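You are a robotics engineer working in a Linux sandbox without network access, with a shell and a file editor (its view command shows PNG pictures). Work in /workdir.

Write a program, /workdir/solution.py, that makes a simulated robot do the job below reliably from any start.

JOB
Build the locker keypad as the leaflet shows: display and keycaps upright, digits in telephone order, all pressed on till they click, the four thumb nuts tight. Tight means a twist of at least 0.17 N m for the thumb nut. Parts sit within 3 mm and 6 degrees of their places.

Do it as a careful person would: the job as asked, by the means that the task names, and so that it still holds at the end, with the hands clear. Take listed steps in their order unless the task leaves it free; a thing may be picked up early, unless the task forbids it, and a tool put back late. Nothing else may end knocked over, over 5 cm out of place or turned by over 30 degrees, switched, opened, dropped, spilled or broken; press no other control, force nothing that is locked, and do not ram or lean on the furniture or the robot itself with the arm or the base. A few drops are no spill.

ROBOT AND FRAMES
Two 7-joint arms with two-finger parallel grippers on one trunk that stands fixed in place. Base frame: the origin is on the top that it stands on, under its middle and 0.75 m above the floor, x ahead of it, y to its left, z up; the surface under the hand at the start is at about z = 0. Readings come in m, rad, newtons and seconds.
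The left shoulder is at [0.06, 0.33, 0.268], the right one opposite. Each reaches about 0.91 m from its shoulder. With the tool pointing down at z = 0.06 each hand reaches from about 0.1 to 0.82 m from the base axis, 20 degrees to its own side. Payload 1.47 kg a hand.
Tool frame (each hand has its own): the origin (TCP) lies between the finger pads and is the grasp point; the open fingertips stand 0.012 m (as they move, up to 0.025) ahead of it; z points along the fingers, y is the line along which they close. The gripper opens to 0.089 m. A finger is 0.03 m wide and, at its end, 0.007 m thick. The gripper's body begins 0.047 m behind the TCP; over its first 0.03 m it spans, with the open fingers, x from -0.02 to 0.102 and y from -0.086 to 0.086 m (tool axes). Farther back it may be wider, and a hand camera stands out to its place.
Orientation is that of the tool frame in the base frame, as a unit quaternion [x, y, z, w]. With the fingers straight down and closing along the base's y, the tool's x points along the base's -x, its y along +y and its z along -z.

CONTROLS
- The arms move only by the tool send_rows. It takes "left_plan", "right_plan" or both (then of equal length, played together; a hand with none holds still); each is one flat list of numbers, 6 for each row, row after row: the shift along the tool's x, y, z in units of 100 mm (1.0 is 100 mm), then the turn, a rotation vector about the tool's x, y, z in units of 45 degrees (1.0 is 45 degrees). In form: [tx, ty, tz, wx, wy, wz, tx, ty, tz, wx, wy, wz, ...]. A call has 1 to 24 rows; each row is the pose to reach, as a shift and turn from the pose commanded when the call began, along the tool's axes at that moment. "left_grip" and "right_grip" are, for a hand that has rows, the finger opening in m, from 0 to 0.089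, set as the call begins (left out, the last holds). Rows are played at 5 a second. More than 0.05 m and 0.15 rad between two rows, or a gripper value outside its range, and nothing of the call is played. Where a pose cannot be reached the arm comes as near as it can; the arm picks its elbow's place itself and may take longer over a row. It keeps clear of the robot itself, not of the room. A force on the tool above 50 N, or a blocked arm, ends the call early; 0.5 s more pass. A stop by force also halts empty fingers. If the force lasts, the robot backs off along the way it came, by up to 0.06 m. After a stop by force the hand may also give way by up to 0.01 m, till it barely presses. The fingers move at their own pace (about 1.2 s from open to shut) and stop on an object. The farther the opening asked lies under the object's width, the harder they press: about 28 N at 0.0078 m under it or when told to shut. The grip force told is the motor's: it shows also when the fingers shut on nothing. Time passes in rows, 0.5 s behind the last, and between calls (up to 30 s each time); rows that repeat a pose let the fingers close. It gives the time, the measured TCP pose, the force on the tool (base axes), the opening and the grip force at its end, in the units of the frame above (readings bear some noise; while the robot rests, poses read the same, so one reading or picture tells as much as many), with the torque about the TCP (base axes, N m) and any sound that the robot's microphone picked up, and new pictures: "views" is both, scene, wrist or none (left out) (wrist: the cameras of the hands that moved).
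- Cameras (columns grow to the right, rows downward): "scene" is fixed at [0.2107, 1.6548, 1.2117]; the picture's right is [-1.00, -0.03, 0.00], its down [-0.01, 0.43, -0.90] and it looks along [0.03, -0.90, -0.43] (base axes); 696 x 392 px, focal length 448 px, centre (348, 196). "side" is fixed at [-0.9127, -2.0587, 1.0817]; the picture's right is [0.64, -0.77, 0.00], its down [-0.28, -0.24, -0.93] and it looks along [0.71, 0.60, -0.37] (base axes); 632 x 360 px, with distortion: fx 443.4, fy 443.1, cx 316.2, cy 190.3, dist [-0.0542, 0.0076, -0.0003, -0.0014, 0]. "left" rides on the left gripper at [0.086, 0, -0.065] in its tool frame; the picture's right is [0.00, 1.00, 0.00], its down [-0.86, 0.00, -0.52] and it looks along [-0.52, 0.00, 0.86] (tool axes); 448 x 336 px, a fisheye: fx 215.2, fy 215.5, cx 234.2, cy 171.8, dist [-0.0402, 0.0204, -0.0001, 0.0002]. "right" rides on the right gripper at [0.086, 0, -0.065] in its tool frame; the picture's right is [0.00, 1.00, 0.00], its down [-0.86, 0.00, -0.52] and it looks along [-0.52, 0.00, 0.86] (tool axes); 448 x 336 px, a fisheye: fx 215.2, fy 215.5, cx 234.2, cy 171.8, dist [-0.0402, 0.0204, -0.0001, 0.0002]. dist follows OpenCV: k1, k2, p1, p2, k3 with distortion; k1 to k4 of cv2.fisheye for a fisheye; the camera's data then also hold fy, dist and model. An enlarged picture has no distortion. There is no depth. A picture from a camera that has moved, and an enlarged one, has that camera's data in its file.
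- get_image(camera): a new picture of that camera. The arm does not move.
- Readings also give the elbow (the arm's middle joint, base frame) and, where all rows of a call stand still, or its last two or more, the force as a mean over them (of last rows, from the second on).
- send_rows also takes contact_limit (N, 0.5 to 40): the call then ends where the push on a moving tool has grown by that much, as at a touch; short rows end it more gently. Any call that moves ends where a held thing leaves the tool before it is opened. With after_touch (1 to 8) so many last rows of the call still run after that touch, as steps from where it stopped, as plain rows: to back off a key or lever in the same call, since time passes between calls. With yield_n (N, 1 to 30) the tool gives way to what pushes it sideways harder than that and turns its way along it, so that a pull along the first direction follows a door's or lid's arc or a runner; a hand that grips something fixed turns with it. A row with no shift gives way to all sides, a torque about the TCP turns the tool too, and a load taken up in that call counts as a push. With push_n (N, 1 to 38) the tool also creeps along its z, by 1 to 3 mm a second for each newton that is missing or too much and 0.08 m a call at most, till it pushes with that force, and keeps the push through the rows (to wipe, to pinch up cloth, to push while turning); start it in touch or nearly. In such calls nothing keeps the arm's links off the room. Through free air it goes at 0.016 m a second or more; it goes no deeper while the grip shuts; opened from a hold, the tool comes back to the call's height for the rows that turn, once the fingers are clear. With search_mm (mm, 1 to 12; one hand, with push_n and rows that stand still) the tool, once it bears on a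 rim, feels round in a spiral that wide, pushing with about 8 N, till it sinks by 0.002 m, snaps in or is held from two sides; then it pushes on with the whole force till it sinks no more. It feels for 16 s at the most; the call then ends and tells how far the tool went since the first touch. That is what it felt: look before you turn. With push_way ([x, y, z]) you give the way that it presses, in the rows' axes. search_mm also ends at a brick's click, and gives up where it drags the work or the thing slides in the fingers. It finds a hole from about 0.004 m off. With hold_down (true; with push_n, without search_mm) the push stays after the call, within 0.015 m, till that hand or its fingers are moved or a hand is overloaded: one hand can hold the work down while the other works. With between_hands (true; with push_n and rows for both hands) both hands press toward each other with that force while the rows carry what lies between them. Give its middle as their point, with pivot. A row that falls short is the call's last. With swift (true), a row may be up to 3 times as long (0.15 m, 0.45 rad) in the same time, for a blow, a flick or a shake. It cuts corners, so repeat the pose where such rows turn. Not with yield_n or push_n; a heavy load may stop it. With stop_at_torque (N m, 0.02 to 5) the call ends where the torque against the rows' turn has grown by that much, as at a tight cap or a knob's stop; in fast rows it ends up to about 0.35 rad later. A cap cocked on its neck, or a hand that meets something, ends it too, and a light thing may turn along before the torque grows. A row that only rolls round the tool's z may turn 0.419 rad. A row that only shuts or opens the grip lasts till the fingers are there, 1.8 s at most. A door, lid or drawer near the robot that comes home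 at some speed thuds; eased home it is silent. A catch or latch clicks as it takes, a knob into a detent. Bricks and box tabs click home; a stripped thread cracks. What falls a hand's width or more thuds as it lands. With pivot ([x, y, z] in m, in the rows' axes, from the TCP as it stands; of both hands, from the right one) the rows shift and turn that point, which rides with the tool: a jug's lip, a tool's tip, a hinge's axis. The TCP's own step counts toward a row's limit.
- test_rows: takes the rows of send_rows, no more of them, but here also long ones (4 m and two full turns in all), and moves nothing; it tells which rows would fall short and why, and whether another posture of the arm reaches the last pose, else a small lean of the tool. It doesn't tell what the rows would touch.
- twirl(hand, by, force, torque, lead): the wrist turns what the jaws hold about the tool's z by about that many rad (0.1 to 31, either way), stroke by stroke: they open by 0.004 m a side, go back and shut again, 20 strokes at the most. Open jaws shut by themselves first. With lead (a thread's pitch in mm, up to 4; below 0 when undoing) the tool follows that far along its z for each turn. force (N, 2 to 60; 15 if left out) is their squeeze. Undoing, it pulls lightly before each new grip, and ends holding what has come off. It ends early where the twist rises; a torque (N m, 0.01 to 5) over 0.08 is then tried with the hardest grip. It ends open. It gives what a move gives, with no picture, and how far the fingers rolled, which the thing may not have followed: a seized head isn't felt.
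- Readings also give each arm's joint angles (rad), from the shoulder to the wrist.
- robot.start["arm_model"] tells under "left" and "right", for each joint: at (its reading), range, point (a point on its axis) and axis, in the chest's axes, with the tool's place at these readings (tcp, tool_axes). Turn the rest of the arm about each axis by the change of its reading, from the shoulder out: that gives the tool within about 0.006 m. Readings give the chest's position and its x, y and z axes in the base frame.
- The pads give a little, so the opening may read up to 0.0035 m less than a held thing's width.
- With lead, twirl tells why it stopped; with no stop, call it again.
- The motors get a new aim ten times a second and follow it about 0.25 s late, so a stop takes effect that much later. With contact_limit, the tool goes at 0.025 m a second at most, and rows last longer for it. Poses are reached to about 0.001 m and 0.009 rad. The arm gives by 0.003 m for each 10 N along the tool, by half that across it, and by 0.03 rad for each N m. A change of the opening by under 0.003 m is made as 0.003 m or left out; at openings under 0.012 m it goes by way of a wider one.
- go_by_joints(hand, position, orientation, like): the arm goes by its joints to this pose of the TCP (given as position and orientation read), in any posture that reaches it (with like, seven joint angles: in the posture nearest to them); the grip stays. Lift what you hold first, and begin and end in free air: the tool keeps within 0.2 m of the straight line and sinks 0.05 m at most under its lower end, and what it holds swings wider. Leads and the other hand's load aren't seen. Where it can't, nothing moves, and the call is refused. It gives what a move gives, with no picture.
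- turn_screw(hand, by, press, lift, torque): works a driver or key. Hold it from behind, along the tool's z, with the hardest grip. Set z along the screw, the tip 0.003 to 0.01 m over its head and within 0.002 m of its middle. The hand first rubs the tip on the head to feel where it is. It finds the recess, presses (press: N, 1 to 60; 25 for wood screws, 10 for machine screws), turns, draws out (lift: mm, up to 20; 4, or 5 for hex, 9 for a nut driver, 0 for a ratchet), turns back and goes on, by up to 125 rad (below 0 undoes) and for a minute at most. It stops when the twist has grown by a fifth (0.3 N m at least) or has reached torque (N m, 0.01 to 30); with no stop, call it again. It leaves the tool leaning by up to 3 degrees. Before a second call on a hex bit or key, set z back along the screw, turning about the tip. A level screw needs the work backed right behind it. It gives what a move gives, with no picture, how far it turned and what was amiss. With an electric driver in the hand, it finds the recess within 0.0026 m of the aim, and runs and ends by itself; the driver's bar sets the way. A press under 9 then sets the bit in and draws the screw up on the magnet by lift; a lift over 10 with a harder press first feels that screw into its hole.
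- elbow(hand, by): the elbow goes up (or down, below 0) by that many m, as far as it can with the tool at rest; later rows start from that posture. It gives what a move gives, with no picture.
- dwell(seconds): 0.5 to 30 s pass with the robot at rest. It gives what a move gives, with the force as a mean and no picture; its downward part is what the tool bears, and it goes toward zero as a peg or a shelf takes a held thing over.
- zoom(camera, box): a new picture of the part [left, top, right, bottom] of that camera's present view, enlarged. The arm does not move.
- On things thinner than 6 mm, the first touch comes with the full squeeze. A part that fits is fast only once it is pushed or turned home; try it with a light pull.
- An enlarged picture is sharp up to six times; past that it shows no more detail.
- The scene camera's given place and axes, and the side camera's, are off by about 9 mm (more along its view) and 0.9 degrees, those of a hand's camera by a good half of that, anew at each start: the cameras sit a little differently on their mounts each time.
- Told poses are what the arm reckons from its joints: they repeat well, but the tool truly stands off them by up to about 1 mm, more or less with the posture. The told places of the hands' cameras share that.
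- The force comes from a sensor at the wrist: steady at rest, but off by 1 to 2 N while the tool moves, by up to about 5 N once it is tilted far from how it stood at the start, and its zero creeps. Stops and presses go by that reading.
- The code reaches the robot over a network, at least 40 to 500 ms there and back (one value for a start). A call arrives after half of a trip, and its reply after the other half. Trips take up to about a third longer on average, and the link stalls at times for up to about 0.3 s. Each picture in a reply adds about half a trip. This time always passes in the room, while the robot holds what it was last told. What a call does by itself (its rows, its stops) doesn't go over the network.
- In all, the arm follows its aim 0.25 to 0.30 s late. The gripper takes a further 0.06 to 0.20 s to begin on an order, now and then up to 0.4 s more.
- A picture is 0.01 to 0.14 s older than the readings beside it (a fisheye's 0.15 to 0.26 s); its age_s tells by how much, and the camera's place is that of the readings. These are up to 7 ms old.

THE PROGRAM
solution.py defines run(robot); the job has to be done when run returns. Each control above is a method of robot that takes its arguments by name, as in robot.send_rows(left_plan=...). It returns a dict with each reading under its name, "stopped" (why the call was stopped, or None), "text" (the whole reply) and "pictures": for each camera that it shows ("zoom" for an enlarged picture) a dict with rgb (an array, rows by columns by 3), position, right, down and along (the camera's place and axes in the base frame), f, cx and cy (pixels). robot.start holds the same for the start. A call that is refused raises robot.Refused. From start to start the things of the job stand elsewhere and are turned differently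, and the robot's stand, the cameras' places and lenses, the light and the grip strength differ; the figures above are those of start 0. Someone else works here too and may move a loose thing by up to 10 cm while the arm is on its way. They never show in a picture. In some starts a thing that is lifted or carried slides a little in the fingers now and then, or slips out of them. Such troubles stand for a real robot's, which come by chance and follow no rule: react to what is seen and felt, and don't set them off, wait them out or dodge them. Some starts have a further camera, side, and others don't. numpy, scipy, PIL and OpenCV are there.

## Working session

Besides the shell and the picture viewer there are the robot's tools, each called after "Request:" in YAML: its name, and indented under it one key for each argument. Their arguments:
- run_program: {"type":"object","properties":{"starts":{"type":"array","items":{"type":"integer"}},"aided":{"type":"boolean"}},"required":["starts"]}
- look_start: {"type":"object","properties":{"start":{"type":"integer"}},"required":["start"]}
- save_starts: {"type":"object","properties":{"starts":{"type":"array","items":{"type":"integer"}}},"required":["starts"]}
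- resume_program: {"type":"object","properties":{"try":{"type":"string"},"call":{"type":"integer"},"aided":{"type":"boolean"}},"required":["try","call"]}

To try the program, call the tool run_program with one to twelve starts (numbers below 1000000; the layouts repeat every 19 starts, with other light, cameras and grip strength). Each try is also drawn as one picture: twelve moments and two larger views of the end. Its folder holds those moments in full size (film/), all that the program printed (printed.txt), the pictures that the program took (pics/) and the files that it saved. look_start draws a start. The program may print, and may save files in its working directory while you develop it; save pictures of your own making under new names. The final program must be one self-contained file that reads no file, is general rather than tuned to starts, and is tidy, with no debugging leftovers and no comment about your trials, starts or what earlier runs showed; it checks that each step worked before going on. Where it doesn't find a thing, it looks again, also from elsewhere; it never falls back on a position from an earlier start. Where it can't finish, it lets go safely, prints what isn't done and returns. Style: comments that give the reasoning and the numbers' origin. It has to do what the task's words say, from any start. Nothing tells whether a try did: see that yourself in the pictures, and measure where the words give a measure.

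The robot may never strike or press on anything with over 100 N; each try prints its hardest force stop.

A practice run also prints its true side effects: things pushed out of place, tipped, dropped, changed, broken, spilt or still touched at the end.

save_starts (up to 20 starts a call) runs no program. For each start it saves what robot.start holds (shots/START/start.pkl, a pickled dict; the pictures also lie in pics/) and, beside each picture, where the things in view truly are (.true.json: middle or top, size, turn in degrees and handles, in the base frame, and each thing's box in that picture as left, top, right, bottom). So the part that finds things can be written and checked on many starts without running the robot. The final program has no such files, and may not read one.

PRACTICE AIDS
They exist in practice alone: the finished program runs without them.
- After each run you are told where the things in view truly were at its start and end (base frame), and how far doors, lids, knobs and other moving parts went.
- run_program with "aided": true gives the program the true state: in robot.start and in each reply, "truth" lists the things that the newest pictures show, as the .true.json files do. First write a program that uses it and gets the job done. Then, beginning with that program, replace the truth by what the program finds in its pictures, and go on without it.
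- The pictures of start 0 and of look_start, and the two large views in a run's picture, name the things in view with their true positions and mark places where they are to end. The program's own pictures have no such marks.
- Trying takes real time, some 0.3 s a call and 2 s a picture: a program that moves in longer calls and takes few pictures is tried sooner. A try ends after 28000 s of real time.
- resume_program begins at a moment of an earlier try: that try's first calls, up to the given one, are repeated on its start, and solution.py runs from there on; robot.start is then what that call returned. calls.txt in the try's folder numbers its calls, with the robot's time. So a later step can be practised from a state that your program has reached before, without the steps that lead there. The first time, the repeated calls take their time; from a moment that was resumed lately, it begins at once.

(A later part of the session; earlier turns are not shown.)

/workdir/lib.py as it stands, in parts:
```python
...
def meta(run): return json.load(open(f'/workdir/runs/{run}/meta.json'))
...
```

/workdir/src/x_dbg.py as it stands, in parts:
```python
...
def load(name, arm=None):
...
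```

```bash
cd /workdir && cat src/c_vision.py src/d_arm.py
```

```text
# ---------------------------------------------------------------- pictures

# How far a pose may be off its guess (m and rad, along and about x, y, z).
ON_A_SURFACE = np.array([5 * MM, 5 * MM, 0.5 * MM, 0.002, 0.002, 0.05])
ANYHOW = np.array([5 * MM, 5 * MM, 5 * MM, 0.1, 0.1, 0.1])


class View:
    """An enlarged (distortion-free) picture from a hand's camera."""

    def __init__(self, picture, arm):
        self.image = picture["rgb"].astype(np.float32)
        self.f = picture["f"]
        self.centre = np.array([picture["cx"], picture["cy"]]) - 0.5  # told from the pixels' corner
        axes = np.c_[picture["right"], picture["down"], picture["along"]]
        self.told = Pose(picture["position"], Rotation.from_matrix(axes).as_matrix())
        self.arm = arm
        self.fingers = [solid.moved(arm.pose) for solid in gripper(arm.opening, camera=False)]

    @property
    def camera(self):
        return self.told @ self.arm.mount

    def project(self, points):
        camera = self.camera
        q = (points - camera.p) @ camera.R
        return self.centre + self.f * q[..., :2] / np.maximum(q[..., 2:], 1e-3)

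    def inside(self, pixels, margin=3):
        return (pixels.min(-1) > margin) & (pixels.max(-1) < len(self.image) - 1 - margin)

    def sample(self, pixels, image=None):
        pixels = pixels.astype(np.float32)
        return cv2.remap(self.image if image is None else image, pixels[..., 0], pixels[..., 1],
                         cv2.INTER_CUBIC, borderMode=cv2.BORDER_REPLICATE)

    def tints(self):
        """Per pixel its warmth (red over blue), greenness and brightness, all as logarithms,
        so that exposure and colour cast only add a constant."""
        r, g, b = cv2.split(np.log(cv2.GaussianBlur(self.image, (0, 0), 1.0) + 6))
        return cv2.merge([r - b, g - (r + b) / 2, (r + g + b) / 3])

    def edge_distances(self):
        """For eight directions of an edge, every pixel's distance from the nearest such edge."""
        tints = cv2.GaussianBlur(self.tints, (0, 0), 0.8) * np.float32([1.5, 1.5, 1])
        dx, dy = (cv2.Sobel(tints, cv2.CV_32F, *order) / 8 for order in ((1, 0), (0, 1)))
        xx, yy, xy = (dx * dx).sum(2), (dy * dy).sum(2), (dx * dy).sum(2)
        normal = 0.5 * np.arctan2(2 * xy, xx - yy)
        strength = 1000 * np.sqrt(xx + yy)
        edges = cv2.Canny(*[(strength * f(normal)).astype(np.int16) for f in (np.cos, np.sin)], 9, 18, L2gradient=True)
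        layers = [(edges == 0) | (abs(np.cos(normal - k * np.pi / 8)) > np.sin(19 * DEG)) for k in range(8)]
        return np.array([cv2.distanceTransform(layer.astype(np.uint8), cv2.DIST_L2, 3) for layer in layers], np.float16)


def agreement(shape, places, turns, views, slack, blockers=(), most=64):
    """For many poses at once: the share of the shape's edges that has a like edge in the
    views within about slack (m)."""
    found, expected = 0, 0
    for view in views:
        camera = view.camera
        eyes = np.einsum("nji,nj->ni", turns, camera.p - places)
        points, directions, weights = shape.edges_from(eyes, most)
        onto = (turns.transpose(0, 2, 1) @ camera.R).astype(np.float32)
        q = points @ onto + ((places - camera.p) @ camera.R).astype(np.float32)[:, None]
        d = directions @ onto
        depth = np.maximum(q[..., 2], 0.01)
        u, v = q[..., 0] / depth, q[..., 1] / depth
        layer = np.round(np.arctan2(d[..., 1] - v * d[..., 2], d[..., 0] - u * d[..., 2]) * 8 / np.pi).astype(int) % 8
        column, row = (np.round(view.f * w + c).astype(int) for w, c in zip((u, v), view.centre))
        last = len(view.image) - 1
        weights = weights * ((np.minimum(row, column) >= 0) & (np.maximum(row, column) <= last))
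        distance = view.edge_distances[layer, row.clip(0, last), column.clip(0, last)] / (1 + slack * view.f / depth)
        found = found + (weights * np.exp(-distance ** 2)).sum(1)
        expected = expected + weights.sum(1)
    return found / (expected + 4)


def search(shape, guesses, views, spread, rounds=6, axes=np.eye(3), keep=4):
    """Finds the best poses near the guesses by random steps, at first spread (m, rad, along and
    about the axes) wide. Each round drops the worse part and halves steps and slack."""
    random = np.random.default_rng(0)
    places, turns = np.array([g.p for g in guesses]), np.array([g.R for g in guesses])
    for level in range(rounds):
        shrink = 0.62 ** level
        steps = random.normal(size=(len(places), max(2, int(1500 * 0.8 ** level) // len(places)), 6)) * spread * shrink
        steps[:, 0] = 0
        count = steps.shape[1]
        places = (places[:, None] + steps[..., :3] @ axes.T).reshape(-1, 3)
        turns = turn(steps[..., 3:].reshape(-1, 3) @ axes.T) @ turns.repeat(count, 0)
        merit = agreement(shape, places, turns, views, max(spread[:3]) * shrink * 0.7)
        order = np.argsort(-merit)[:max(keep, int(150 * 0.55 ** level))]
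        places, turns = places[order], turns[order]
    return [Pose(p, R) for p, R in zip(places[:keep], turns[:keep])]


def find_edges(view, points, directions, thin, reach):
    """Looks across each expected edge for the real one, up to reach pixels away.
    Gives the found pixels, the edges' normals and their contrast (0 where none was found)."""
    at = view.project(points)
    along = unit(view.project(points + 0.1 * MM * directions) - at)
    normal = np.c_[-along[:, 1], along[:, 0]]
    steps = np.arange(-reach - 2, reach + 2.01, 0.25)
    across = at[:, None] + steps[:, None] * normal[:, None]
    profile = sum(view.sample(across + side * along[:, None]) for side in (-1.2, 0, 1.2)) / 3
    # Grey levels per pixel: the colour's slope for an edge, the brightness's bend for a line.
    response = 4 * np.linalg.norm(ndimage.gaussian_filter1d(profile, 3, axis=1, order=1), axis=2)
    response[thin] = -32 * ndimage.gaussian_filter1d(profile[thin].mean(2), 3, axis=1, order=2)
    before, here, after = response[:, :-2], response[:, 1:-1], response[:, 2:]
    peaks = (here >= before) & (here > after) & (abs(steps[1:-1]) <= reach) & (here > 2)
    merit = peaks * np.sqrt(abs(here)) * np.exp(-(steps[1:-1] / reach) ** 2)
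    best = np.arange(len(at)), merit.argmax(1)
    a, b, c = before[best], here[best], after[best]
    offset = steps[1:-1][best[1]] + np.clip(0.125 * (a - c) / np.minimum(a - 2 * b + c, -1e-6), -0.25, 0.25)
    return at + offset[:, None] * normal, normal, np.where(merit[best] > 0, b, 0)


def visible_edges(shape, pose, view, blockers):
    """The shape's edge points that this view shows, in the base frame."""
    edges, thin = shape.seen_from(pose.inverse().apply(view.camera.p))
    points, directions = pose.apply(edges[:, :3]), edges[:, 3:] @ pose.R.T
    shown = view.inside(view.project(points)) & ~hidden(points, view.camera.p, [*blockers, *view.fingers])
    return points[shown], directions[shown], thin[shown]


def fit(shape, pose, views, reaches, freedom, axes=np.eye(3), blockers=(), prior=None, calibrate=None):
    """Moves a pose till the shape's edges lie on those in the views (Gauss-Newton, with
    the edges sought anew within each of the shrinking reaches, in pixels).

    freedom tells how far (m, rad, along and about the axes) the pose may be off the prior.
    With an arm to calibrate, its camera's mount is corrected too.
    Gives the pose and the share of the visible edge points that were found on their place.
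    """
    prior = prior or pose
    stiffness = np.kron(np.eye(4), axes.T) / np.array([*freedom, *[8 * MM] * 3, *[0.6 * DEG] * 3])[:, None]
    unknowns = 12 if calibrate else 6
    share = 0.0
    for reach in reaches:
        matches, expected = [], 0
        for view in views:
            points, directions, thin = visible_edges(shape, pose, view, blockers)
            expected += len(points)
            if len(points):
                pixels, normals, contrast = find_edges(view, points, directions, thin, reach)
                ok = contrast > 0
                matches.append((view, pose.inverse().apply(points[ok]), pixels[ok], normals[ok], contrast[ok]))
        if sum(len(match[1]) for match in matches) < 8:
            return pose, 0.0
        for _ in range(4):
            mount = views[0].arm.mount
            rows = [stiffness]
            errors = [stiffness @ np.r_[pose.p - prior.p, rotvec(pose.R @ prior.R.T), mount.p, rotvec(mount.R)]]
            on_place = 0
            for view, local, pixels, normals, contrast in matches:
                points, camera = pose.apply(local), view.camera
                q = (points - camera.p) @ camera.R
                error = ((view.project(points) - pixels) * normals).sum(1)
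                own = np.c_[normals, -(normals * q[:, :2]).sum(1) / q[:, 2]] * view.f / q[:, 2:]
                slope = own @ camera.R.T
                # Cauchy weights; faint edges count less, and neighbours share their errors.
                weight = 0.5 * np.sqrt(np.minimum(contrast / 10, 1) / (1 + (error / (0.3 * reach)) ** 2))
                rows.append(np.c_[slope, np.cross(points - pose.p, slope), -own, -np.cross(q, own)] * weight[:, None])
                errors.append(error * weight)
                on_place += (abs(error) < 0.6 + 0.25 * MM * view.f / q[:, 2]).sum()
            step = np.linalg.lstsq(np.vstack(rows)[:, :unknowns], -np.concatenate(errors), rcond=None)[0]
            pose = Pose(pose.p + step[:3], turn(step[3:6]) @ pose.R)
            if calibrate:
                calibrate.mount = mount @ Pose(step[6:9], turn(step[9:]))
        share = on_place / max(expected, 20)
    return pose, share


# ---------------------------------------------------------------- the arms

CAMERA = Pose((0.086, 0, -0.065), turn(-np.arctan2(0.5165, 0.8563) * Y) @ turn(90 * DEG * Z))
FULLY_OPEN = 0.089


def tip_length(opening):
    """How far the fingertips stand ahead of the TCP; the linkage draws them back as it opens."""
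    return np.interp(opening, [0, 0.028, 0.04, 0.06, 0.089], [0.0248, 0.0246, 0.0237, 0.0206, 0.012])


def gripper(opening, camera=True):
    """The hand as blocks in the tool frame: per side the pad, its backing and two steps of
    the linkage; then the body, and the camera with its bracket and counterweight."""
    h, t = opening / 2 / MM, tip_length(opening) / MM
    solids = [block((-24, 34), (-54, 54), (-150, -46))]
    for s in (1, -1):
        solids += [block((-15, 15), (s * h, s * (h + 7)), (t - 52, t)),
                   block((-9, 9), (s * h, s * (h + 14)), (t - 40, t - 9)),
                   block((-14, 14), (s * h, s * (h + 28)), (t - 56, t - 36)),
                   block((-14, 14), (s * h, s * min(h + 52, 86)), (-80, t - 56))]
    if camera:
        solids += [block((72, 110), (-16, 16), (-102, -57)), block((-56, 75), (-19, 19), (-132, -77)),
                   block((-42, 42), (-52, 52), (-260, -150))]
    return solids


class Arm:
    """One arm with its camera. All moves are given in the base frame and sent relative to
    the measured pose, so that repeating a move corrects what is left of its error."""

    def __init__(self, robot, name, readings):
        self.robot, self.name, self.readings = robot, name, readings
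        self.side = 1 if name == "left" else -1
        chest = Pose(readings["chest position"], np.array(readings["chest axes"]).T)
        self.shoulder = chest.apply(robot.start["arm_model"][name]["point"][0])
        self.lens = robot.start["pictures"][name]
        self.mount = Pose()

    def read(self, what):
        return self.readings[f"{self.name}_{what}"]

    @property
    def pose(self):
        return Pose(self.read("position"), Rotation.from_quat(self.read("orientation")).as_matrix())

    @property
    def opening(self):
        return self.read("opening")

    def call(self, control, **arguments):
        reply = getattr(self.robot, control)(**arguments)
        self.readings.update(reply)
        return reply

    def rows(self, poses):
        back = self.pose.inverse()
        steps = [back @ pose for pose in poses]
        return [float(v) for step in steps for v in np.r_[step.p / 0.1, rotvec(step.R) / (45 * DEG)]]

    def play(self, poses, grip=None, **options):
        if grip is not None:
            options[f"{self.name}_grip"] = float(grip)
        return self.call("send_rows", **{f"{self.name}_plan": self.rows(poses)}, **options)

    def twist(self, pose):
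        """The last joint's angle at this pose with the elbow upright, give or take full turns."""
        offset = pose.p - self.shoulder
        return wrap(self.side * (lean_and_yaw(pose.R)[1] - np.arctan2(offset[1], offset[0])) - np.pi)

    def route(self, goals, stride=0.04, stride_angle=0.13):
        """Rows through the goals: straight lines that bend round the arm's own column, with
        the yaw turning the way that keeps the last joint inside its +-175 degrees."""
        here, poses = self.pose, []
        joint = self.read("joint angles")[6]
        twist = joint + wrap(self.twist(here) - joint)
        for goal in goals:
            # The elbow can swing to lend the joint some 0.3 rad, which spares a full turn.
            new_twist = twist + wrap(self.twist(goal) - twist)
            if abs(new_twist) > np.pi + 0.3:
                new_twist = wrap(new_twist)
            (lean, yaw), (new_lean, new_yaw) = lean_and_yaw(here.R), lean_and_yaw(goal.R)
            a, b = (here.p - self.shoulder)[:2], (goal.p - self.shoulder)[:2]
            rough = self.side * (new_twist - twist) + np.arctan2(b[1], b[0]) - np.arctan2(a[1], a[0])
            spin = rough + wrap(new_yaw - yaw - rough)
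            s = np.linspace(0, 1, 50)
            path = here.p + s[:, None] * (goal.p - here.p)
            offsets = (path - self.shoulder)[:, :2]
            least = np.interp(s, [0, 0.3, 0.7, 1], np.minimum(0.26, np.linalg.norm([a, a, b, b], axis=1)))
            path[:, :2] += unit(offsets) * np.maximum(least - np.linalg.norm(offsets, axis=1), 0)[:, None]
            length = 49 * np.linalg.norm(np.diff(path, axis=0), axis=1).max()
            angle = np.hypot(spin, np.linalg.norm(new_lean - lean)) + 0.5 * abs(spin) * np.linalg.norm(new_lean - lean)
            count = max(1, int(np.ceil(max(length / stride, angle / stride_angle))))
            for f in np.arange(1, count + 1) / count:
                poses.append(Pose([np.interp(f, s, axis) for axis in path.T],
                                  turn(lean + f * (new_lean - lean)) @ down(yaw + f * spin)))
            here, twist = goal, new_twist
        return poses

    def move(self, *goals, grip=None, stride=0.04, stride_angle=0.13):
        """Goes through the goals in free air."""
        poses = self.route(goals, stride, stride_angle)
        for first in range(0, len(poses), 24):
            reply = self.play(poses[first:first + 24], grip)
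            if reply["stopped"]:
                raise Trouble(f"the {self.name} arm was {reply['stopped']}")
            if gap(self.pose, poses[first:first + 24][-1])[0] > 0.012:
                raise Trouble(f"the {self.name} arm fell short of its aim")

    def settle(self, goal):
        """Goes to the goal as exactly as can be. The motors' aim lies on a grid of 1 mm and half
        a degree, so only corrections by whole steps of it have a sure effect."""
        self.move(goal)
        for _ in range(3):
            here = self.pose
            shift = np.round((goal.p - here.p) / MM * 0.9) * MM
            twist = np.round(rotvec(goal.R @ here.R.T) / (0.5 * DEG) * 0.75) * 0.5 * DEG
            if not shift[:2].any() and not twist.any():
                break
            self.play([Pose(here.p + shift, turn(twist) @ here.R)])

    def grip(self, opening):
        return self.play([self.pose], grip=opening)

    def look(self, target, half):
        """An enlarged picture that spans half (m) to each side of the target."""
        camera = self.pose @ CAMERA @ self.mount
        q = camera.inverse().apply(target)
        off_axis = np.arctan2(np.hypot(*q[:2]), q[2])
        bend = 1 + sum(k * off_axis ** (2 * i + 2) for i, k in enumerate(self.lens["dist"]))
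        middle = [self.lens["cx"], self.lens["cy"]] + self.lens["f"] * off_axis * bend * unit(q[:2])
        size = np.array(self.lens["rgb"].shape[1::-1])
        reach = np.clip(self.lens["f"] * np.arctan2(half, np.linalg.norm(q)), 24, size[1] / 2)
        middle = np.clip(middle, reach, size - reach)
        reply = self.robot.zoom(camera=self.name, box=[round(v) for v in np.r_[middle - reach, middle + reach]])
        return View(reply["pictures"]["zoom"], self)
```

```bash
cd /workdir && cat src/d_map.py src/e_bench.py src/x_dbg.py src/x_data.py lib.py
```

```text
# ---------------------------------------------------------------- the table from above

CELL = 2 * MM


def grid(x, y):
    """Points CELL apart over two ranges, 2 mm above the origin's plane (about the parts' middles)."""
    return np.stack(np.meshgrid(np.arange(*x, CELL), np.arange(*y, CELL), 2 * MM, indexing="ij"), -1)[:, :, 0]


def find_mat(views):
    """The mat's pose from its near and left edges, where warm wood gives way to the blue table.
    It lies square to the robot and is 12 mm thick."""
    points = grid((0.1, 0.6), (0.1, 0.85)) + 10 * MM * Z
    falls = []
    for axis, way in ((0, -1), (1, 1)):
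        total, count = 0, 0
        for view in views:
            inner, outer = (view.project(points + s * way * 6 * MM * np.eye(3)[axis]) for s in (-1, 1))
            seen = view.inside(inner) & view.inside(outer)
            fall = view.sample(inner, view.tints)[..., 0] - view.sample(outer, view.tints)[..., 0]
            total, count = total + (seen * np.clip(fall, -0.6, 0.6)).sum(1 - axis), count + seen.sum(1 - axis)
        falls.append(ndimage.gaussian_filter1d(total / (count + 30), 2))
    if falls[1].max() < 0.2:
        raise Trouble("the mat was not found")
    guess = flat(points[falls[0].argmax(), 0, 0], points[0, falls[1].argmax(), 1] - 0.46, 0.012)
    return fit(MAT, guess, views, (6, 4, 2), ON_A_SURFACE)[0]


class Map:
    """What the views show on the mat and the table that is neither mat nor table."""

    def __init__(self, views, mat, solids):
        self.points = mat.apply(grid((-0.12, 0.48), (-0.596, 0.596)))
        self.layers = []
        for view in views:
            eye, pixels = view.camera.p, view.project(self.points)
            seen = view.inside(pixels)
            points = self.points[seen]
            on_mat = np.zeros_like(seen)
            on_mat[seen] = hidden(points + (points - eye) * 0.014 / (eye[2] - 0.014), eye, MAT.placed(mat), 0)
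            seen[seen] = ~hidden(points, eye, [*solids, *view.fingers], -3 * MM)
            tints = view.sample(pixels, view.tints)
            # The mat is the warmest large thing in a picture and the table the coolest.
            plain = np.where(on_mat[..., None], self.backdrop(tints, seen & on_mat, 85),
                             self.backdrop(tints, seen & ~on_mat, 30))
            warm, green, bright = np.moveaxis(tints - plain, -1, 0)
            odd = seen & ((abs(warm) > 0.13) | (abs(green) > 0.1) | (bright < -0.9) | (bright > 0.4))
            dark = bright < np.where(on_mat, -1.0, -0.5)
            gold = (warm > np.where(on_mat, 0.5, 1.2)) & (green > 0.08)
            self.layers.append((seen, odd, gold & odd, dark & odd & ~gold))
        self.seen = sum(layer[0].astype(int) for layer in self.layers)
        self.odd = sum(layer[1].astype(np.float32) for layer in self.layers) / np.maximum(self.seen, 1)

    @staticmethod
    def backdrop(tints, region, percentile):
        """The region's own tints, smoothed over some 50 mm, with whatever lies on it left out."""
        if not region.any():
            return tints
        plain = np.percentile(tints[region], [percentile, 50, 50], axis=0).diagonal()
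        for allowed in (0.15, 0.11, 0.09):
            weight = (region & (abs(tints - plain)[..., :2].max(-1) < allowed)).astype(np.float32)[..., None]
            sums = cv2.blur(cv2.blur(np.dstack([tints * weight, weight]), (21, 21)), (21, 21))
            plain = (sums[..., :3] + 0.02 * plain) / (sums[..., 3:] + 0.02)
        return plain

    def rectangles(self, length, width, count=3):
        """The poses (up to a half turn) where a rectangle is best filled, with a free rim."""
        odd = cv2.resize(self.odd.astype(np.float32), None, fx=0.5, fy=0.5, interpolation=cv2.INTER_AREA)
        along, across = np.meshgrid(*[np.arange(-48, 49) * 2 * CELL] * 2, indexing="ij")
        yaws, merits = np.arange(0, 180, 3) * DEG, []
        for yaw in yaws:
            out = np.maximum(abs(along * np.cos(yaw) + across * np.sin(yaw)) - length / 2,
                             abs(across * np.cos(yaw) - along * np.sin(yaw)) - width / 2)
            inner, rim = (out < 0) & (out > -0.03), (out > 0) & (out < 0.016)
            merits.append(cv2.filter2D(odd, -1, inner / inner.sum() - rim / rim.sum(), borderType=cv2.BORDER_CONSTANT))
        merits, places, poses = np.array(merits), self.points[::2, ::2][:len(odd), :odd.shape[1]], []
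        for _ in range(count):
            k, row, column = np.unravel_index(merits.argmax(), merits.shape)
            poses.append(flat(*places[row, column], yaws[k]))
            merits[:, np.linalg.norm(places - poses[-1].p, axis=-1) < 0.1] = -1
        return poses

    def blobs(self):
        """Places of small things, the plainest first, each with the shape it most looks like."""
        found = []
        for seen, odd, gold, dark in self.layers:
            solid = ndimage.binary_fill_holes(ndimage.binary_closing(odd))
            solid = ndimage.binary_opening(solid, np.ones((4, 4))) & seen
            depth = ndimage.gaussian_filter(ndimage.distance_transform_edt(solid), 1.0) * CELL
            labels = ndimage.label(solid)[0]
            for row, column in np.argwhere((depth == ndimage.maximum_filter(depth, 11)) & (depth > 4.5 * MM)):
                whole = labels == labels[row, column]
                near = whole & (np.linalg.norm(self.points - self.points[row, column], axis=-1) < 0.018)
                if gold[near].mean() > 0.2:
                    found.append((depth[row, column] + 0.01, self.points[near].mean(0), "nut"))
                elif whole.sum() * CELL ** 2 > 0.0016 and dark[whole].mean() > 0.22:
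                    found.append((whole.sum() * CELL ** 2 * 10, self.points[whole].mean(0), "display"))
                elif depth[row, column] > 6.5 * MM:
                    found.append((depth[row, column], self.points[near].mean(0), "cap"))
        kept = []
        for _, place, kind in sorted(found, key=lambda blob: -blob[0]):
            if all(np.linalg.norm(place - p) > (0.05 if k == "display" else 0.022) for p, k in kept):
                kept.append((place, kind))
        return kept


def find_big(shape, size, height, views, chart):
    """The pose of the housing, board or plate, which lies flat with its origin about this high."""
    best = 0.0, None
    for guess in chart.rectangles(*size):
        for half_turn in (0, np.pi):
            pose = flat(*guess.p[:2], height, guess.yaw + half_turn)
            near = [view for view in views if view.inside(view.project(pose.p), -100)]
            if near:
                pose = search(shape, [pose], near, np.array([4 * MM, 4 * MM, 3 * MM, 0, 0, 0.025]), rounds=3, keep=1)[0]
                pose, share = fit(shape, pose, near, (3, 2, 1.5), ON_A_SURFACE * [1, 1, 20, 3, 3, 1])
                best = max(best, (share, pose), key=lambda pair: pair[0])
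        if best[0] > 0.7:
            break
    if best[0] < 0.55:
        raise Trouble(f"the {shape.name} was not found")
    return best[1]


def calibrate(arm, shape, pose, height, views, others):
    """Finds how the camera truly sits on the hand from views of one part with the hand turned
    several ways: a shift of the camera makes the part seem to wander as the hand turns."""
    rows, places = [], []
    for view in views:
        seen = search(shape, [pose], [view], np.array([9 * MM, 9 * MM, 4 * MM, 0, 0, 0.01]), rounds=5, keep=1)[0]
        seen, share = fit(shape, seen, [view], (4, 2, 1.5), ANYHOW * [2, 2, 2, 0.1, 0.1, 0.2])
        if share > 0.55:
            rows.append(np.c_[np.eye(3)[:, :2], -view.camera.R])
            places.append(seen.p - height * Z)
    if len(rows) < 3:
        raise Trouble(f"the {arm.name} camera saw too little of the {shape.name}")
    x, y, *shift = np.linalg.lstsq(np.vstack(rows), np.concatenate(places), rcond=None)[0]
    arm.mount = arm.mount @ Pose(shift)
    return fit(shape, flat(x, y, height, pose.yaw), views + others, (6, 4, 3, 2, 1.5),
               ON_A_SURFACE * [1, 1, 0.1, 0.1, 0.1, 1], calibrate=arm)


# ---------------------------------------------------------------- moving among the things

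@functools.cache
def hand_points(opening_mm):
    """Points on the hand, each with the room it needs: the fingers' shape is known to
    1 mm, the rest only roughly."""
    solids = gripper(opening_mm * MM)
    skins = [(solid.skin(5 * MM), 0) if solid.high[2] > 0 else (solid.skin(16 * MM), 4 * MM) for solid in solids]
    return np.vstack([np.c_[skin, np.full(len(skin), room)] for skin, room in skins])


def clearance(poses, points, solids):
    """The least room that points (tool frame, as in hand_points) keep from the solids."""
    places = np.vstack([pose.apply(points[:, :3]) for pose in poses])
    room = np.tile(points[:, 3], len(poses))
    low, high = places.min(0) - 0.03, places.max(0) + 0.03
    least = 0.03
    for solid in solids:
        corners = solid.corners()
        if (corners.max(0) > low).all() and (corners.min(0) < high).all():
            near = places[:, 2] < corners[:, 2].max() + 0.03
            least = (solid.distance(places[near]) - room[near]).min(initial=least)
    return least


import pickle as _pickle
np.set_printoptions(suppress=True, linewidth=170, precision=2)
def ps(pose):
    lean = np.degrees(swing(Z, pose.R[:, 2]))
    return '(%.2f %.2f %.2f | yaw %.2f lean %.2f %.2f)' % (*(pose.p * 1000), np.degrees(pose.yaw), lean[0], lean[1])
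def st(arm, reply, tag=''):
    extra = {k: v for k, v in reply.items() if not k.startswith(('left_', 'right_', 'chest', 'head', 'left j', 'right j', 'stopped in')) and k not in ('t', 'text', 'stopped', 'pictures', 'truth')}
    n = arm.name
    print(tag, 't', reply['t'], n, np.array(reply[n + '_position']) * 1000, 'F', reply.get(n + '_mean force', reply[n + '_wrist_force']), 'M', reply[n + '_moment'], 'open', reply[n + '_opening'], 'gf', reply[n + '_grip_force'], 'STOP ' + reply['stopped'][:90] if reply['stopped'] else '', extra or '')
_n = [0]
def overlay(view, items, tag='', scale=2):
    im = cv2.resize(view.image.astype(np.uint8)[:, :, ::-1], None, fx=scale, fy=scale, interpolation=cv2.INTER_CUBIC)
    for k, (shape, pose) in enumerate(items):
        pts = visible_edges(shape, pose, view, ())[0]
        for u in view.project(pts):
            cv2.circle(im, tuple(np.round(((u + .5) * scale - .5) * 16).astype(int)), 18, [(0, 0, 255), (255, 0, 255), (0, 255, 255)][k % 3], -1, cv2.LINE_AA, 4)
    cv2.putText(im, tag, (4, im.shape[0] - 6), 0, 0.6, (0, 255, 255), 1)
    return im
def save(view, items, tag=''):
    _n[0] += 1
    cv2.imwrite('o%03d_%s.jpg' % (_n[0], tag), overlay(view, items, tag))
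    dump(view, 'v%03d_%s.pkl' % (_n[0], tag))
def dump(view, name):
    a = view.arm
    _pickle.dump(dict(rgb=cv2.imencode('.png', view.image.astype(np.uint8))[1], f=view.f, centre=view.centre, told=(view.told.p, view.told.R), camera=(view.camera.p, view.camera.R), tool=(view.fingers[0].pose.p, view.fingers[0].pose.R), opening=view.fingers[1].low[1] * 2), open(name, 'wb'))
class FakeArm:
    def __init__(self): self.mount = None
def load(name, arm=None):
    d = _pickle.load(open(name, 'rb'))
    if d['rgb'].ndim < 3: d['rgb'] = cv2.imdecode(d['rgb'], 1)
    told, cam = Pose(*d['told']), Pose(*d['camera'])
    pic = dict(rgb=d['rgb'], f=d['f'], cx=d['centre'][0] + .5, cy=d['centre'][1] + .5, position=told.p, right=told.R[:, 0], down=told.R[:, 1], along=told.R[:, 2])
    arm = arm or FakeArm()
    if arm.mount is None: arm.mount = told.inverse() @ cam
    arm.pose, arm.opening = Pose(*d['tool']), d['opening']
    v = View(pic, arm); v.rgb = d['rgb']; v.tool = arm.pose; v.name = name.split('/')[-1]
    return v


class Spy:
    """dev only: keeps the truth of every reply"""
    def __init__(self, robot):
        self.r = robot; self.start = robot.start; self.Refused = robot.Refused; self.truth = {}; self.note(robot.start)
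    def note(self, reply):
        t = reply.get('truth') or []
        for th in (t['things'] if isinstance(t, dict) else t):
            self.truth[(th['name'], tuple(round(v, 2) for v in th['centre']) if 'nut' in th['name'] else 0)] = th
    def __getattr__(self, k):
        f = getattr(self.r, k)
        def g(**a):
            r = f(**a); self.note(r); return r
        return g
import glob,json,sys,time,os,pickle
exec(''.join(open(f).read() for f in sorted(glob.glob('/workdir/src/[a-w]_*.py')))+open('/workdir/src/x_dbg.py').read())
from mont import mont
RUNS=[d.split('/')[-1] for d in sorted(glob.glob('/workdir/runs/028_*'))]
def meta(run): return json.load(open(f'/workdir/runs/{run}/meta.json'))
class Run:
    def __init__(s,run):
        s.run=run; s.arms={n:FakeArm() for n in('left','right')}
        f=f'/workdir/runs/{run}/cal.pkl'
        s.cal=pickle.load(open(f,'rb')) if os.path.exists(f) else None
        for n,a in s.arms.items(): a.mount=Pose(*s.cal[n]) if s.cal else Pose()
    def load(s,f): return load(f if f[0]=='/' else f'/workdir/runs/{s.run}/'+f,s.arms['left' if '_left_' in f else 'right'])
    def views(s,pat): return [s.load(f) for f in sorted(glob.glob(f'/workdir/runs/{s.run}/v*_{pat}.pkl'))]
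```

```bash
cd /workdir && cat exp.py && cat old/exp_nuts.py && cat t2.py
```

```text
import json, time
def aimed(target, distance, R, ahead, side):
    d = unit(np.array([-np.tan(ahead), np.tan(side), 1]))
    return Pose(target - R @ (distance * d + CAMERA.p), R)
def reaches(arm, goals):
    poses = arm.route(goals)
    keep = sorted(set(np.linspace(0, len(poses) - 1, min(len(poses), 8)).round().astype(int)))
    r = arm.robot.test_rows(**{arm.name + '_plan': arm.rows([poses[k] for k in keep])})
    if 'short' in r['text']: print('   ', r['text'][:200])
    return 'short' not in r['text']
def wrist(arm, pose):
    return np.linalg.norm((pose.apply([0, 0, -0.247]) - arm.shoulder)[:2])
def plan(arm, goal, solids):
    here = arm.pose; pts = hand_points(40)
    for lift in (0, 0.03, 0.06, 0.1):
        h = max(here.p[2], goal.p[2]) + lift
        above = [Pose((*p.p[:2], h), p.R) for p in (here, goal)]
        inward = [Pose((np.clip(p.p[0], 0.3, 0.42), p.p[1], h), p.R) for p in (here, goal)]
        for via in ([], above, [above[0], *inward, above[1]]):
            poses = arm.route([*via, goal])
            if clearance(poses, pts, solids) > 0.01 and min(wrist(arm, p) for p in poses) > 0.165:
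                return [*via, goal]
def go(arm, goal, solids):
    p = plan(arm, goal, solids)
    if p is None: raise Trouble('no way')
    arm.move(*p)
def run(robot):
    import sys; sys.stdout = open('log.txt', 'w', buffering=1)
    robot = Spy(robot); t0 = time.time()
    readings = dict(robot.start)
    L, R = Arm(robot, 'left', readings), Arm(robot, 'right', readings)
    def thing(n): return [t for t in robot.truth.values() if n in t['name']]
    yc = thing('circuit')[0]['centre'][1] + 0.19
    def park(a): a.move(Pose((0.34, yc + a.side * 0.47, 0.28), down(a.side * 90 * DEG)), grip=0.04)
    n = [0]; meta = []
    def shot(arm, target, half, tag, **k):
        v = arm.look(np.array(target), half); n[0] += 1
        name = 'v%03d_%s_%s.pkl' % (n[0], arm.name, tag); dump(v, name); meta.append(dict(name=name, target=list(map(float, target)), **k))
    park(R)
    for arm, other in ((L, R), (R, L)):
        if arm is R: park(L)
        e0 = arm.read('elbow'); r = arm.call('elbow', hand=arm.name, by=0.15); print(e0, arm.read('elbow'), r['stopped'], r['t'])
        for y in ((0.58, 0.32, yc) if arm is L else (yc - 0.38, yc - 0.14)):
            arm.move(aimed(np.array([0.37, y, 0.01]), 0.45, down(arm.side * 90 * DEG, -12 * DEG), 12 * DEG, 0), grip=0.04)
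            for x in (0.25, 0.49): shot(arm, [x, y - (0.04 if arm is R else 0), 0.01], 0.16, 'survey')
        yc = thing('circuit')[0]['centre'][1] + 0.19
        solids = [s.moved(flat(0.202, yc, 0.012)) for s in MAT.solids + ROOM] + [block((-10, 130), (s * 260, s * 400), (0, 300)) for s in (1, -1)] + [block((200, 540), (yc * 1000 - 130, yc * 1000 + 330), (0, 53))]
        big = np.array([0.37, yc + 0.235, 0.022]) if arm is L else np.array([0.36, yc - 0.19, 0.016])
        for yaw, slant in ((90, 0), (30, 30), (90, 35), (150, 15), (215, 25), (270, 30)):
            try:
                go(arm, aimed(big, 0.3 if arm is L else 0.27, down(arm.side * yaw * DEG, (slant - 12) * DEG), 12 * DEG, 0), solids)
                shot(arm, big, 0.165 if arm is L else 0.135, 'cal')
            except Trouble as e: print('cal', yaw, e)
        parts = [t for t in robot.truth.values() if max(t['size']) < 0.1 and ('keycap' in t['name']) == (arm is R)]
        parts.sort(key=lambda t: np.arctan2(arm.side * (t['centre'][1] - arm.shoulder[1]), t['centre'][0] - 0.06))
        for t in parts:
            c = np.array(t['centre']); yaw0 = lean_and_yaw(arm.pose.R)[1]; done = False
            options = sorted(((abs(d) + 3 * lean + 1000 * (dist - 0.19), d, lean, dist) for d in range(-180, 180, 20) for lean in (0, 18) for dist in (0.19, 0.23)))
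            tests = 0
            for _, d, lean, dist in options:
                Rm = down(yaw0 + d * DEG, lean * DEG)
                goals = [aimed(c, dist, Rm, a * DEG, s * DEG) for a, s in ((10, -21), (10, 21), (32, 0))]
                if clearance(goals, hand_points(40), solids) < 0.013 or not all(0.18 < wrist(arm, g) < 0.68 for g in goals) or max(abs(arm.twist(g)) for g in goals) > 2.9: continue
                p = plan(arm, goals[0], solids)
                if p is None: continue
                if not all(0.24 < wrist(arm, g) < 0.62 for g in goals):
                    tests += 1
                    if tests > 6: break
                    if not reaches(arm, p + goals[1:]): continue
                try:
                    for k, g in enumerate(goals):
                        arm.move(*(p if k == 0 else [g]))
                        shot(arm, c, 0.065 if 'disp' in t['name'] else 0.042, t['name'].split()[0], truth=t)
                    done = True
                except Trouble as e: print(t['name'], e)
                break
            print(t['name'], c, 'done' if done else 'FAILED', d, lean, dist, tests, arm.read('elbow'), readings['t'], round(time.time() - t0), round(time.process_time()))
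    json.dump(dict(meta=meta, truth=list(robot.truth.values())), open('meta.json', 'w'))

NUT = Shape('nut', [circle(0, 0, 0, 12, 24), circle(0, 0, 0, 2.5, 10)], [])
CAP = Shape('cap', [rectangle(0, 0, -0.5, 13.6, 13.6, 2.5, 0.15)], [])
def run(robot):
    (nuts if robot.start['t'] > 1 else flipped)(robot)
def strokes(L, count):
    for k in range(count):
        r = roll(L, 225, 23, 0.02, stop_at_torque=0.1); st(L, r, 'fwd%d' % k)
        if r['stopped'] or L.opening < 0.022: break
        roll(L, -225, 23, 0.034, dz=0.004)
def roll(L, a, step, grip, wait=3, dz=0, **o):
    n = int(np.ceil(abs(a) / step))
    return L.call('send_rows', left_plan=[0, 0, dz, 0, 0, 0] * wait + [x for k in range(1, n + 1) for x in (0, 0, dz, 0, 0, a * k / n / 45)], left_grip=grip, **o)
def flipped(robot):
    readings = dict(robot.start)
    L, R = Arm(robot, 'left', readings), Arm(robot, 'right', readings)
    R.move(Pose((0.3, -0.45, 0.3), down(-60 * DEG)))
    n = flat(0.208, 0.666, 0.015)
    L.move(L.aimed(n.p, 0.16, 230 * DEG, 10 * DEG), grip=0.04)
    save(L.look(n.p, 0.03), [], 'nut')
    g = Pose(n.p + (0.0247 - 0.009) * Z, down(230 * DEG))
    L.settle(g.shifted(0.02 * Z))
    st(L, L.play(L.route([L.pose.shifted(-0.02 * Z)], 0.004), contact_limit=5), 'down')
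    st(L, L.grip(0.01), 'grip')
    held = L.pose.inverse() @ n
    L.move(L.pose.shifted(0.09 * Z), stride=0.02)
    seat = flat(0.362 - 0.137, 0.18 + 0.066, 0.0405 + 0.015)
    L.move(seat.shifted(0.05 * Z) @ held.inverse())
    L.settle(seat.shifted(0.017 * Z) @ held.inverse()); print('rel', ps(seat.inverse() @ L.pose @ held))
    save(L.look(L.pose.apply([0.0, 0, 0.025]), 0.03), [], 'held')
    st(L, L.play(L.route([L.pose.shifted(-0.02 * Z)], 0.001), contact_limit=5), 'down'); rel = seat.inverse() @ L.pose @ held; print('rel', ps(rel))
    if rel.p[2] > 0.008:
        r = L.play([L.pose] * 3, push_n=6, search_mm=4); st(L, r, '   search'); rel = seat.inverse() @ L.pose @ held; print('rel', ps(rel))
    if rel.p[2] > 0.008: return
    strokes(L, 5)
    save(L.look(L.pose.apply([0.0, 0, 0.025]), 0.03), [], 'tw')
    st(L, L.grip(0.01), 'grip'); st(L, L.play(L.route([L.pose.shifted(0.005 * Z)], 0.001), contact_limit=3), 'pull')
def nuts(robot):
    L, R = arms7(robot)
    plate = flat(0.35805, -0.01698, 0.04019, -1.12 * DEG)
    n = flat(0.3213, 0.3486, 0.027)
    g = Pose(n.p + (0.0247 - 0.009) * Z, down(230 * DEG))
    L.move(g.shifted(0.1 * Z), grip=0.04)
    L.settle(g.shifted(0.02 * Z))
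    st(L, L.play(L.route([L.pose.shifted(-0.02 * Z)], 0.004), contact_limit=5), 'down')
    st(L, L.grip(0.01), 'grip')
    held = L.pose.inverse() @ n
    L.move(L.pose.shifted(0.07 * Z), stride=0.02)
    seat = plate @ Pose((-0.137, 0.066, 0.015))
    L.move(seat.shifted(0.05 * Z) @ held.inverse()); L.move(seat.shifted(0.02 * Z) @ held.inverse())
    v = L.look(L.pose.apply([0.0, 0, 0.025]), 0.03)
    n, s = fit(NUT, L.pose @ held, [v], (12, 8, 4, 2), [3 * MM, 3 * MM, .3 * MM, .001, .001, .001]); print('in hand', ps(L.pose @ held), ps(n), s); save(v, [(NUT, n)], 'held')
    held = L.pose.inverse() @ n
    v = L.look(L.pose.apply([0.03, 0, 0.04]), 0.15)
    plate, s = fit(PLATE, plate, [v], (6, 4, 2, 1.5), FLAT); print(ps(plate), s); save(v, [(PLATE, plate)], 'plate')
    seat = plate @ Pose((-0.137, 0.066, 0.015))
    L.settle(seat.shifted(0.017 * Z) @ held.inverse()); print('rel', ps(seat.inverse() @ L.pose @ held))
    st(L, L.play(L.route([L.pose.shifted(-0.02 * Z)], 0.001), contact_limit=4), 'down'); print('rel', ps(seat.inverse() @ L.pose @ held))
    if (seat.inverse() @ L.pose @ held).p[2] > 0.008:
        r = L.play([L.pose] * 3, push_n=6, search_mm=3); st(L, r, '   search'); print('rel', ps(seat.inverse() @ L.pose @ held))
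    strokes(L, 14)
    y = lean_and_yaw(L.pose.R)[1] / DEG % 360; print(y)
    save(L.look(L.pose.apply([0.0, 0, 0.025]), 0.03), [], 'tw')
    roll(L, y - 231, 23, 0.034); st(L, L.grip(0.01), 'regrip')
    for k in range(20):
        r = L.call('send_rows', left_plan=[0, 0, 0, 0, 0, 0.1] * 3); st(L, r, 'yaw %.1f' % (lean_and_yaw(L.pose.R)[1] / DEG))
    save(L.look(L.pose.apply([0.0, 0, 0.025]), 0.03), [], 'tw')
from lib import *
COLS=[block((-10,130),(s*260,s*400),(0,300)) for s in(1,-1)]+[block((-20,130),(-70,70),(0,100))]
for r in RUNS:
    D=Run(r); t0=time.process_time()
    for a in D.arms.values(): a.mount=Pose()
    L=D.views('left_survey'); R=D.views('right_survey')
    mat=find_mat(L[:4])
    for name,vs,shape,z,size in(('left',L,PLATE,0.0225,(0.3,0.17)),('right',R,BOARD,0.014,(0.24,0.136))):
        arm=D.arms[name]; arm.name=name
        M=Map(vs,mat,[LEAFLET.moved(mat)]+COLS)
        p=find_big(shape,size,z,vs,M)
        cv=D.views(name+'_cal')
        p,s=calibrate(arm,shape,p,z,cv,vs)
        print(r[-2:],name,len(cv),ps(p),round(s,2),arm.mount.p*1000,np.degrees(rotvec(arm.mount.R)))
        print('      ',' '.join(str(np.round((fit(shape,p,[v],(3,1.5),ANYHOW)[0].p-p.p)*1000,1)) for v in cv))
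    mat=find_mat(L[:4]); mat2,s=fit(MAT,mat,L+R,(4,2,1.5),ON_A_SURFACE); print('   mat',ps(mat),ps(mat2),round(s,2),round(time.process_time()-t0,1))
    pickle.dump({**{n:(a.mount.p,a.mount.R) for n,a in D.arms.items()},'mat':(mat2.p,mat2.R)},open(f'runs/{r}/cal.pkl','wb'))
```

```bash
cd /workdir && cat tr2.py && python3 tr2.py 2>/dev/null | head -150; cat mont.py; python3 - <<'E'
import json
m=json.load(open('/workdir/runs/028_start19/meta.json'))
print(m['truth'][:3]); print(len(m['meta']))
E
```

```text
import json,sys,glob,pickle
short={'one':'1','two':'2','three':'3','four':'4','five':'5','six':'6','seven':'7','eight':'8','nine':'9','zero':'0'}
def things(s):
    th={}
    for f in sorted(glob.glob(f'/workdir/shots/{s}/pics/*.true.json')):
        for t in json.load(open(f))['things']:
            th[(t['name'],tuple(t['centre']))]=t
    return list(th.values())
if __name__=='__main__':
  for s in (map(int,sys.argv[1:]) if len(sys.argv)>1 else range(19)):
    out=[]
    for t in things(s):
        n=t['name']; n=short.get(n.split()[0],{'grey':'HOUS','green':'PCB' if 'board' in n else 'OK','front':'PLATE','display':'DISP','thumb':'nut'}.get(n.split()[0],n.split()[0]))
        c=[round(1000*v) for v in t['centre']]
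        out.append('%s(%d,%d,%d%s%s)'%(n,*c,' y%d'%t['yaw'] if n in('HOUS','PCB','PLATE','DISP') else '',' T%d'%t['tilt'] if t['tilt'] else ''))
    print(s,' '.join(out))
0 HOUS(331,-8,32 y83) PCB(360,-210,25 y-90) PLATE(370,215,35 y-90) DISP(541,369,21 y-131) nut(183,449,8 T180) nut(258,369,20) nut(344,328,20) nut(333,429,20) 1(373,-412,20) 2(229,-490,14 T27) 3(539,-465,20) 4(188,-181,15 T33) 5(534,-397,20) 6(311,-443,20) 7(210,-435,20) 8(544,-311,20)
1 HOUS(370,180,32 y-90) PCB(360,-10,25 y-90) PLATE(370,415,35 y-90) DISP(472,611,21 y130) nut(161,454,8) nut(164,503,8) nut(312,579,20) nut(160,610,8) 1(374,-134,20) 2(176,-272,8) 3(532,-76,20) 4(317,-164,20) 5(550,-215,20) 6(204,-223,20) 7(275,-289,8) 8(445,-171,20)
2 HOUS(370,80,32 y-90) PCB(360,-110,25 y-90) PLATE(370,315,35 y-90) DISP(524,542,19 y-141 T13) nut(190,301,10 T35) nut(184,361,8) nut(308,201,20) nut(213,452,20) 1(428,-294,20) 2(171,-187,8) 3(543,-238,20) 4(249,-388,8) 5(436,-361,20) 6(306,-378,17 T33) 7(168,34,8) 8(490,-303,20)
3 HOUS(370,80,32 y-90) PCB(360,-110,25 y-90) PLATE(370,315,35 y-90) DISP(396,536,20 y63 T13) nut(176,303,8) nut(228,461,20) nut(179,251,8) nut(268,512,20) 1(517,-301,20) 2(296,-357,20) 3(411,-270,20) 4(206,-279,20) 5(489,-381,15 T33) 6(263,-299,20) 7(328,-225,20) 8(559,-208,20)
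4 HOUS(370,180,32 y-90) PCB(360,-10,25 y-90) PLATE(370,415,35 y-90) DISP(568,569,21 y-83) nut(164,270,8) nut(178,415,8) nut(174,487,8) nut(162,599,8) 1(535,-125,20) 2(224,-203,20) 3(360,-252,20) 4(184,-42,15 T21) 5(512,-191,20) 6(171,-179,8) 7(275,-288,8) 8(547,-285,14 T30)
5 HOUS(370,80,32 y-90) PCB(360,-110,25 y-90) PLATE(370,315,35 y-90) DISP(488,436,21 y-5) nut(168,499,8) nut(326,494,20) nut(177,255,12 T90) nut(169,427,8) 1(397,-335,20) 2(311,-384,14 T31) 3(558,-353,20) 4(249,-215,20) 5(489,-327,20) 6(179,48,8) 7(168,-220,8) 8(524,-232,20)
6 HOUS(370,-70,32 y-90) PCB(360,-260,25 y-90) PLATE(370,165,35 y-90) DISP(354,342,21 y-101) 1(523,-467,20) 2(185,-491,14 T29) 3(517,-397,20) 4(345,-472,20) 5(552,-540,8) 6(280,-507,20) 7(202,-262,20) 8(419,-393,20) 9(402,-465,20) clear(233,-480,20) 0(522,-315,20) okay(191,-361,15 T39)
7 HOUS(370,-20,32 y-90) PCB(360,-210,25 y-90) PLATE(370,215,35 y-90) DISP(404,376,21 y80) nut(301,403,20) nut(322,349,20) nut(162,221,8) nut(175,354,8) 1(489,-361,20) 2(179,-377,8) 3(422,-489,8) 4(207,-440,20) 5(414,-325,20) 6(307,-335,20) 7(207,-320,20) 8(566,-325,20)
8 HOUS(345,215,32 y94) PCB(360,-10,25 y-90) PLATE(370,415,35 y-90) DISP(402,582,21 y-152) nut(167,550,8) nut(173,477,8) nut(259,534,20) nut(249,610,20) 1(396,-184,20) 2(196,-286,8) 3(464,-125,20) 4(318,-179,20) 5(540,-153,20) 6(320,-113,20) 7(180,-133,8) 8(529,-87,20)
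9 HOUS(370,80,32 y-90) PCB(360,-110,25 y-90) PLATE(370,315,35 y-90) DISP(516,478,21 y-119) nut(166,224,8) nut(181,271,8) nut(270,523,20) nut(190,501,12 T54) 1(542,-382,14 T32) 2(174,-367,8) 3(557,-173,20) 4(256,-382,16 T27) 5(470,-285,20) 6(165,25,8) 7(206,-231,20) 8(550,-313,20)
10 HOUS(370,-20,32 y-90) PCB(360,-210,25 y-90) PLATE(370,215,35 y-90) DISP(501,362,21 y52) nut(215,392,20) nut(172,181,8) nut(337,443,8) nut(287,402,20) 1(429,-448,20) 2(309,-387,20) 3(356,-487,8) 4(305,-482,14 T31) 5(514,-391,20) 6(231,-336,20) 7(294,-323,20) 8(523,-310,20)
11 HOUS(370,80,32 y-90) PCB(360,-110,25 y-90) PLATE(370,315,35 y-90) DISP(521,477,21 y21) nut(157,525,8 T180) nut(210,431,20) nut(296,546,8) nut(325,449,20) 1(557,-281,20) 2(184,-208,15 T20) 3(509,-173,20) 4(205,-274,20) 5(500,-365,20) 6(257,-326,20) 7(321,-305,20) 8(403,-390,8)
12 HOUS(370,180,32 y-90) PCB(360,-10,25 y-90) PLATE(370,415,35 y-90) DISP(513,644,18 y117 T11) nut(177,360,8) nut(170,610,8) nut(184,453,8) nut(281,595,20) 1(465,-121,20) 2(188,-59,15 T32) 3(570,-63,20) 4(282,-195,20) 5(474,-289,8) 6(169,130,8) 7(264,-135,20) 8(517,-129,20)
13 HOUS(370,-20,32 y-90) PCB(360,-210,25 y-90) PLATE(370,215,35 y-90) DISP(441,422,21 y89) nut(233,445,8) nut(162,410,8) nut(282,344,20) nut(172,157,8) 1(380,-339,20) 2(179,-387,8) 3(384,-432,20) 4(272,-443,20) 5(452,-406,20) 6(242,-375,20) 7(169,-124,8) 8(518,-484,14 T29)
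14 HOUS(370,-20,32 y-90) PCB(360,-210,25 y-90) PLATE(370,215,35 y-90) DISP(385,432,21 y-98 T15) nut(202,369,20) nut(332,344,20) 1(555,-350,20) 2(284,-391,20) 3(514,-446,20) 4(177,-419,14 T90) 5(382,-316,20) 6(215,-319,20) 7(328,-325,20) 8(489,-380,20) 9(565,-288,20) clear(181,-368,14 T28)
15 HOUS(370,-70,32 y-90) PCB(360,-260,25 y-90) PLATE(370,165,35 y-90) DISP(505,362,21 y107) nut(190,316,10 T34) nut(166,226,8) nut(264,349,20) nut(171,377,8) 1(527,-467,20) 2(242,-362,20) 3(403,-470,20) 4(170,-438,8) 5(525,-317,20) 6(293,-374,20) 7(190,-277,15 T37) 8(544,-516,20)
16 HOUS(370,180,32 y-90) PCB(360,-10,25 y-90) PLATE(370,415,35 y-90) DISP(485,583,21 y9) nut(183,516,8) nut(208,666,8 T180) nut(167,446,8) nut(267,644,8) 1(444,-168,20) 2(235,-156,20) 3(559,-194,20) 4(169,-264,8) 5(404,-223,20) 6(186,-65,15 T33) 7(344,-181,20) 8(534,-142,20)
17 HOUS(370,80,32 y-90) PCB(360,-110,25 y-90) PLATE(370,315,35 y-90) DISP(425,540,19 y109 T12) nut(278,545,8) nut(206,488,20) nut(323,486,20) nut(207,433,20) 1(545,-331,20) 2(190,-311,15 T36) 3(377,-300,20) 4(179,-147,8) 5(536,-170,20) 6(180,-73,14 T25) 7(310,-266,20) 8(478,-341,20)
18 HOUS(370,180,32 y-90) PCB(360,-10,25 y-90) PLATE(370,415,35 y-90) DISP(566,593,21 y-73) nut(164,614,8) nut(187,485,8) nut(237,584,20) nut(187,397,8) 1(462,-288,14 T28) 2(344,-125,20) 3(552,-113,20) 4(255,-175,20) 5(515,-196,20) 6(337,-256,20) 7(179,-177,8) 8(351,-181,20)
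import sys,cv2,numpy as np
def mont(files,out,cols=3,rot=False,scale=1.0):
    ims=[cv2.imread(f) if isinstance(f,str) else f for f in files]
    if rot: ims=[cv2.rotate(i,cv2.ROTATE_180) for i in ims]
    if scale!=1: ims=[cv2.resize(i,None,fx=scale,fy=scale,interpolation=cv2.INTER_AREA if scale<1 else cv2.INTER_CUBIC) for i in ims]
    h=max(i.shape[0] for i in ims);w=max(i.shape[1] for i in ims)
    rows=(len(ims)+cols-1)//cols
    M=np.zeros((rows*h,cols*w,3),np.uint8)
    for k,i in enumerate(ims):
        M[k//cols*h:k//cols*h+i.shape[0],k%cols*w:k%cols*w+i.shape[1]]=i
        if isinstance(files[k],str): cv2.putText(M,files[k].split('/')[-1][:-4],(k%cols*w+2,k//cols*h+12),0,0.4,(0,255,255),1)
    cv2.imwrite(out,M)
if __name__=='__main__':
    mont(sys.argv[5:],sys.argv[1],int(sys.argv[2]),int(sys.argv[3]),float(sys.argv[4]))
[{'name': 'grey keypad housing', 'centre': [0.331, -0.008, 0.032], 'size': [0.17, 0.316, 0.04], 'yaw': 83.0, 'tilt': 0, 'foot_top_z': [0.012, 0.052]}, {'name': 'green circuit board', 'centre': [0.36, -0.21, 0.025], 'size': [0.136, 0.24, 0.026], 'yaw': -90.0, 'tilt': 0, 'foot_top_z': [0.012, 0.038]}, {'name': 'front plate', 'centre': [0.37, 0.215, 0.035], 'size': [0.17, 0.3, 0.03], 'yaw': -90.0, 'tilt': 0, 'foot_top_z': [0.02, 0.05]}]
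61
```

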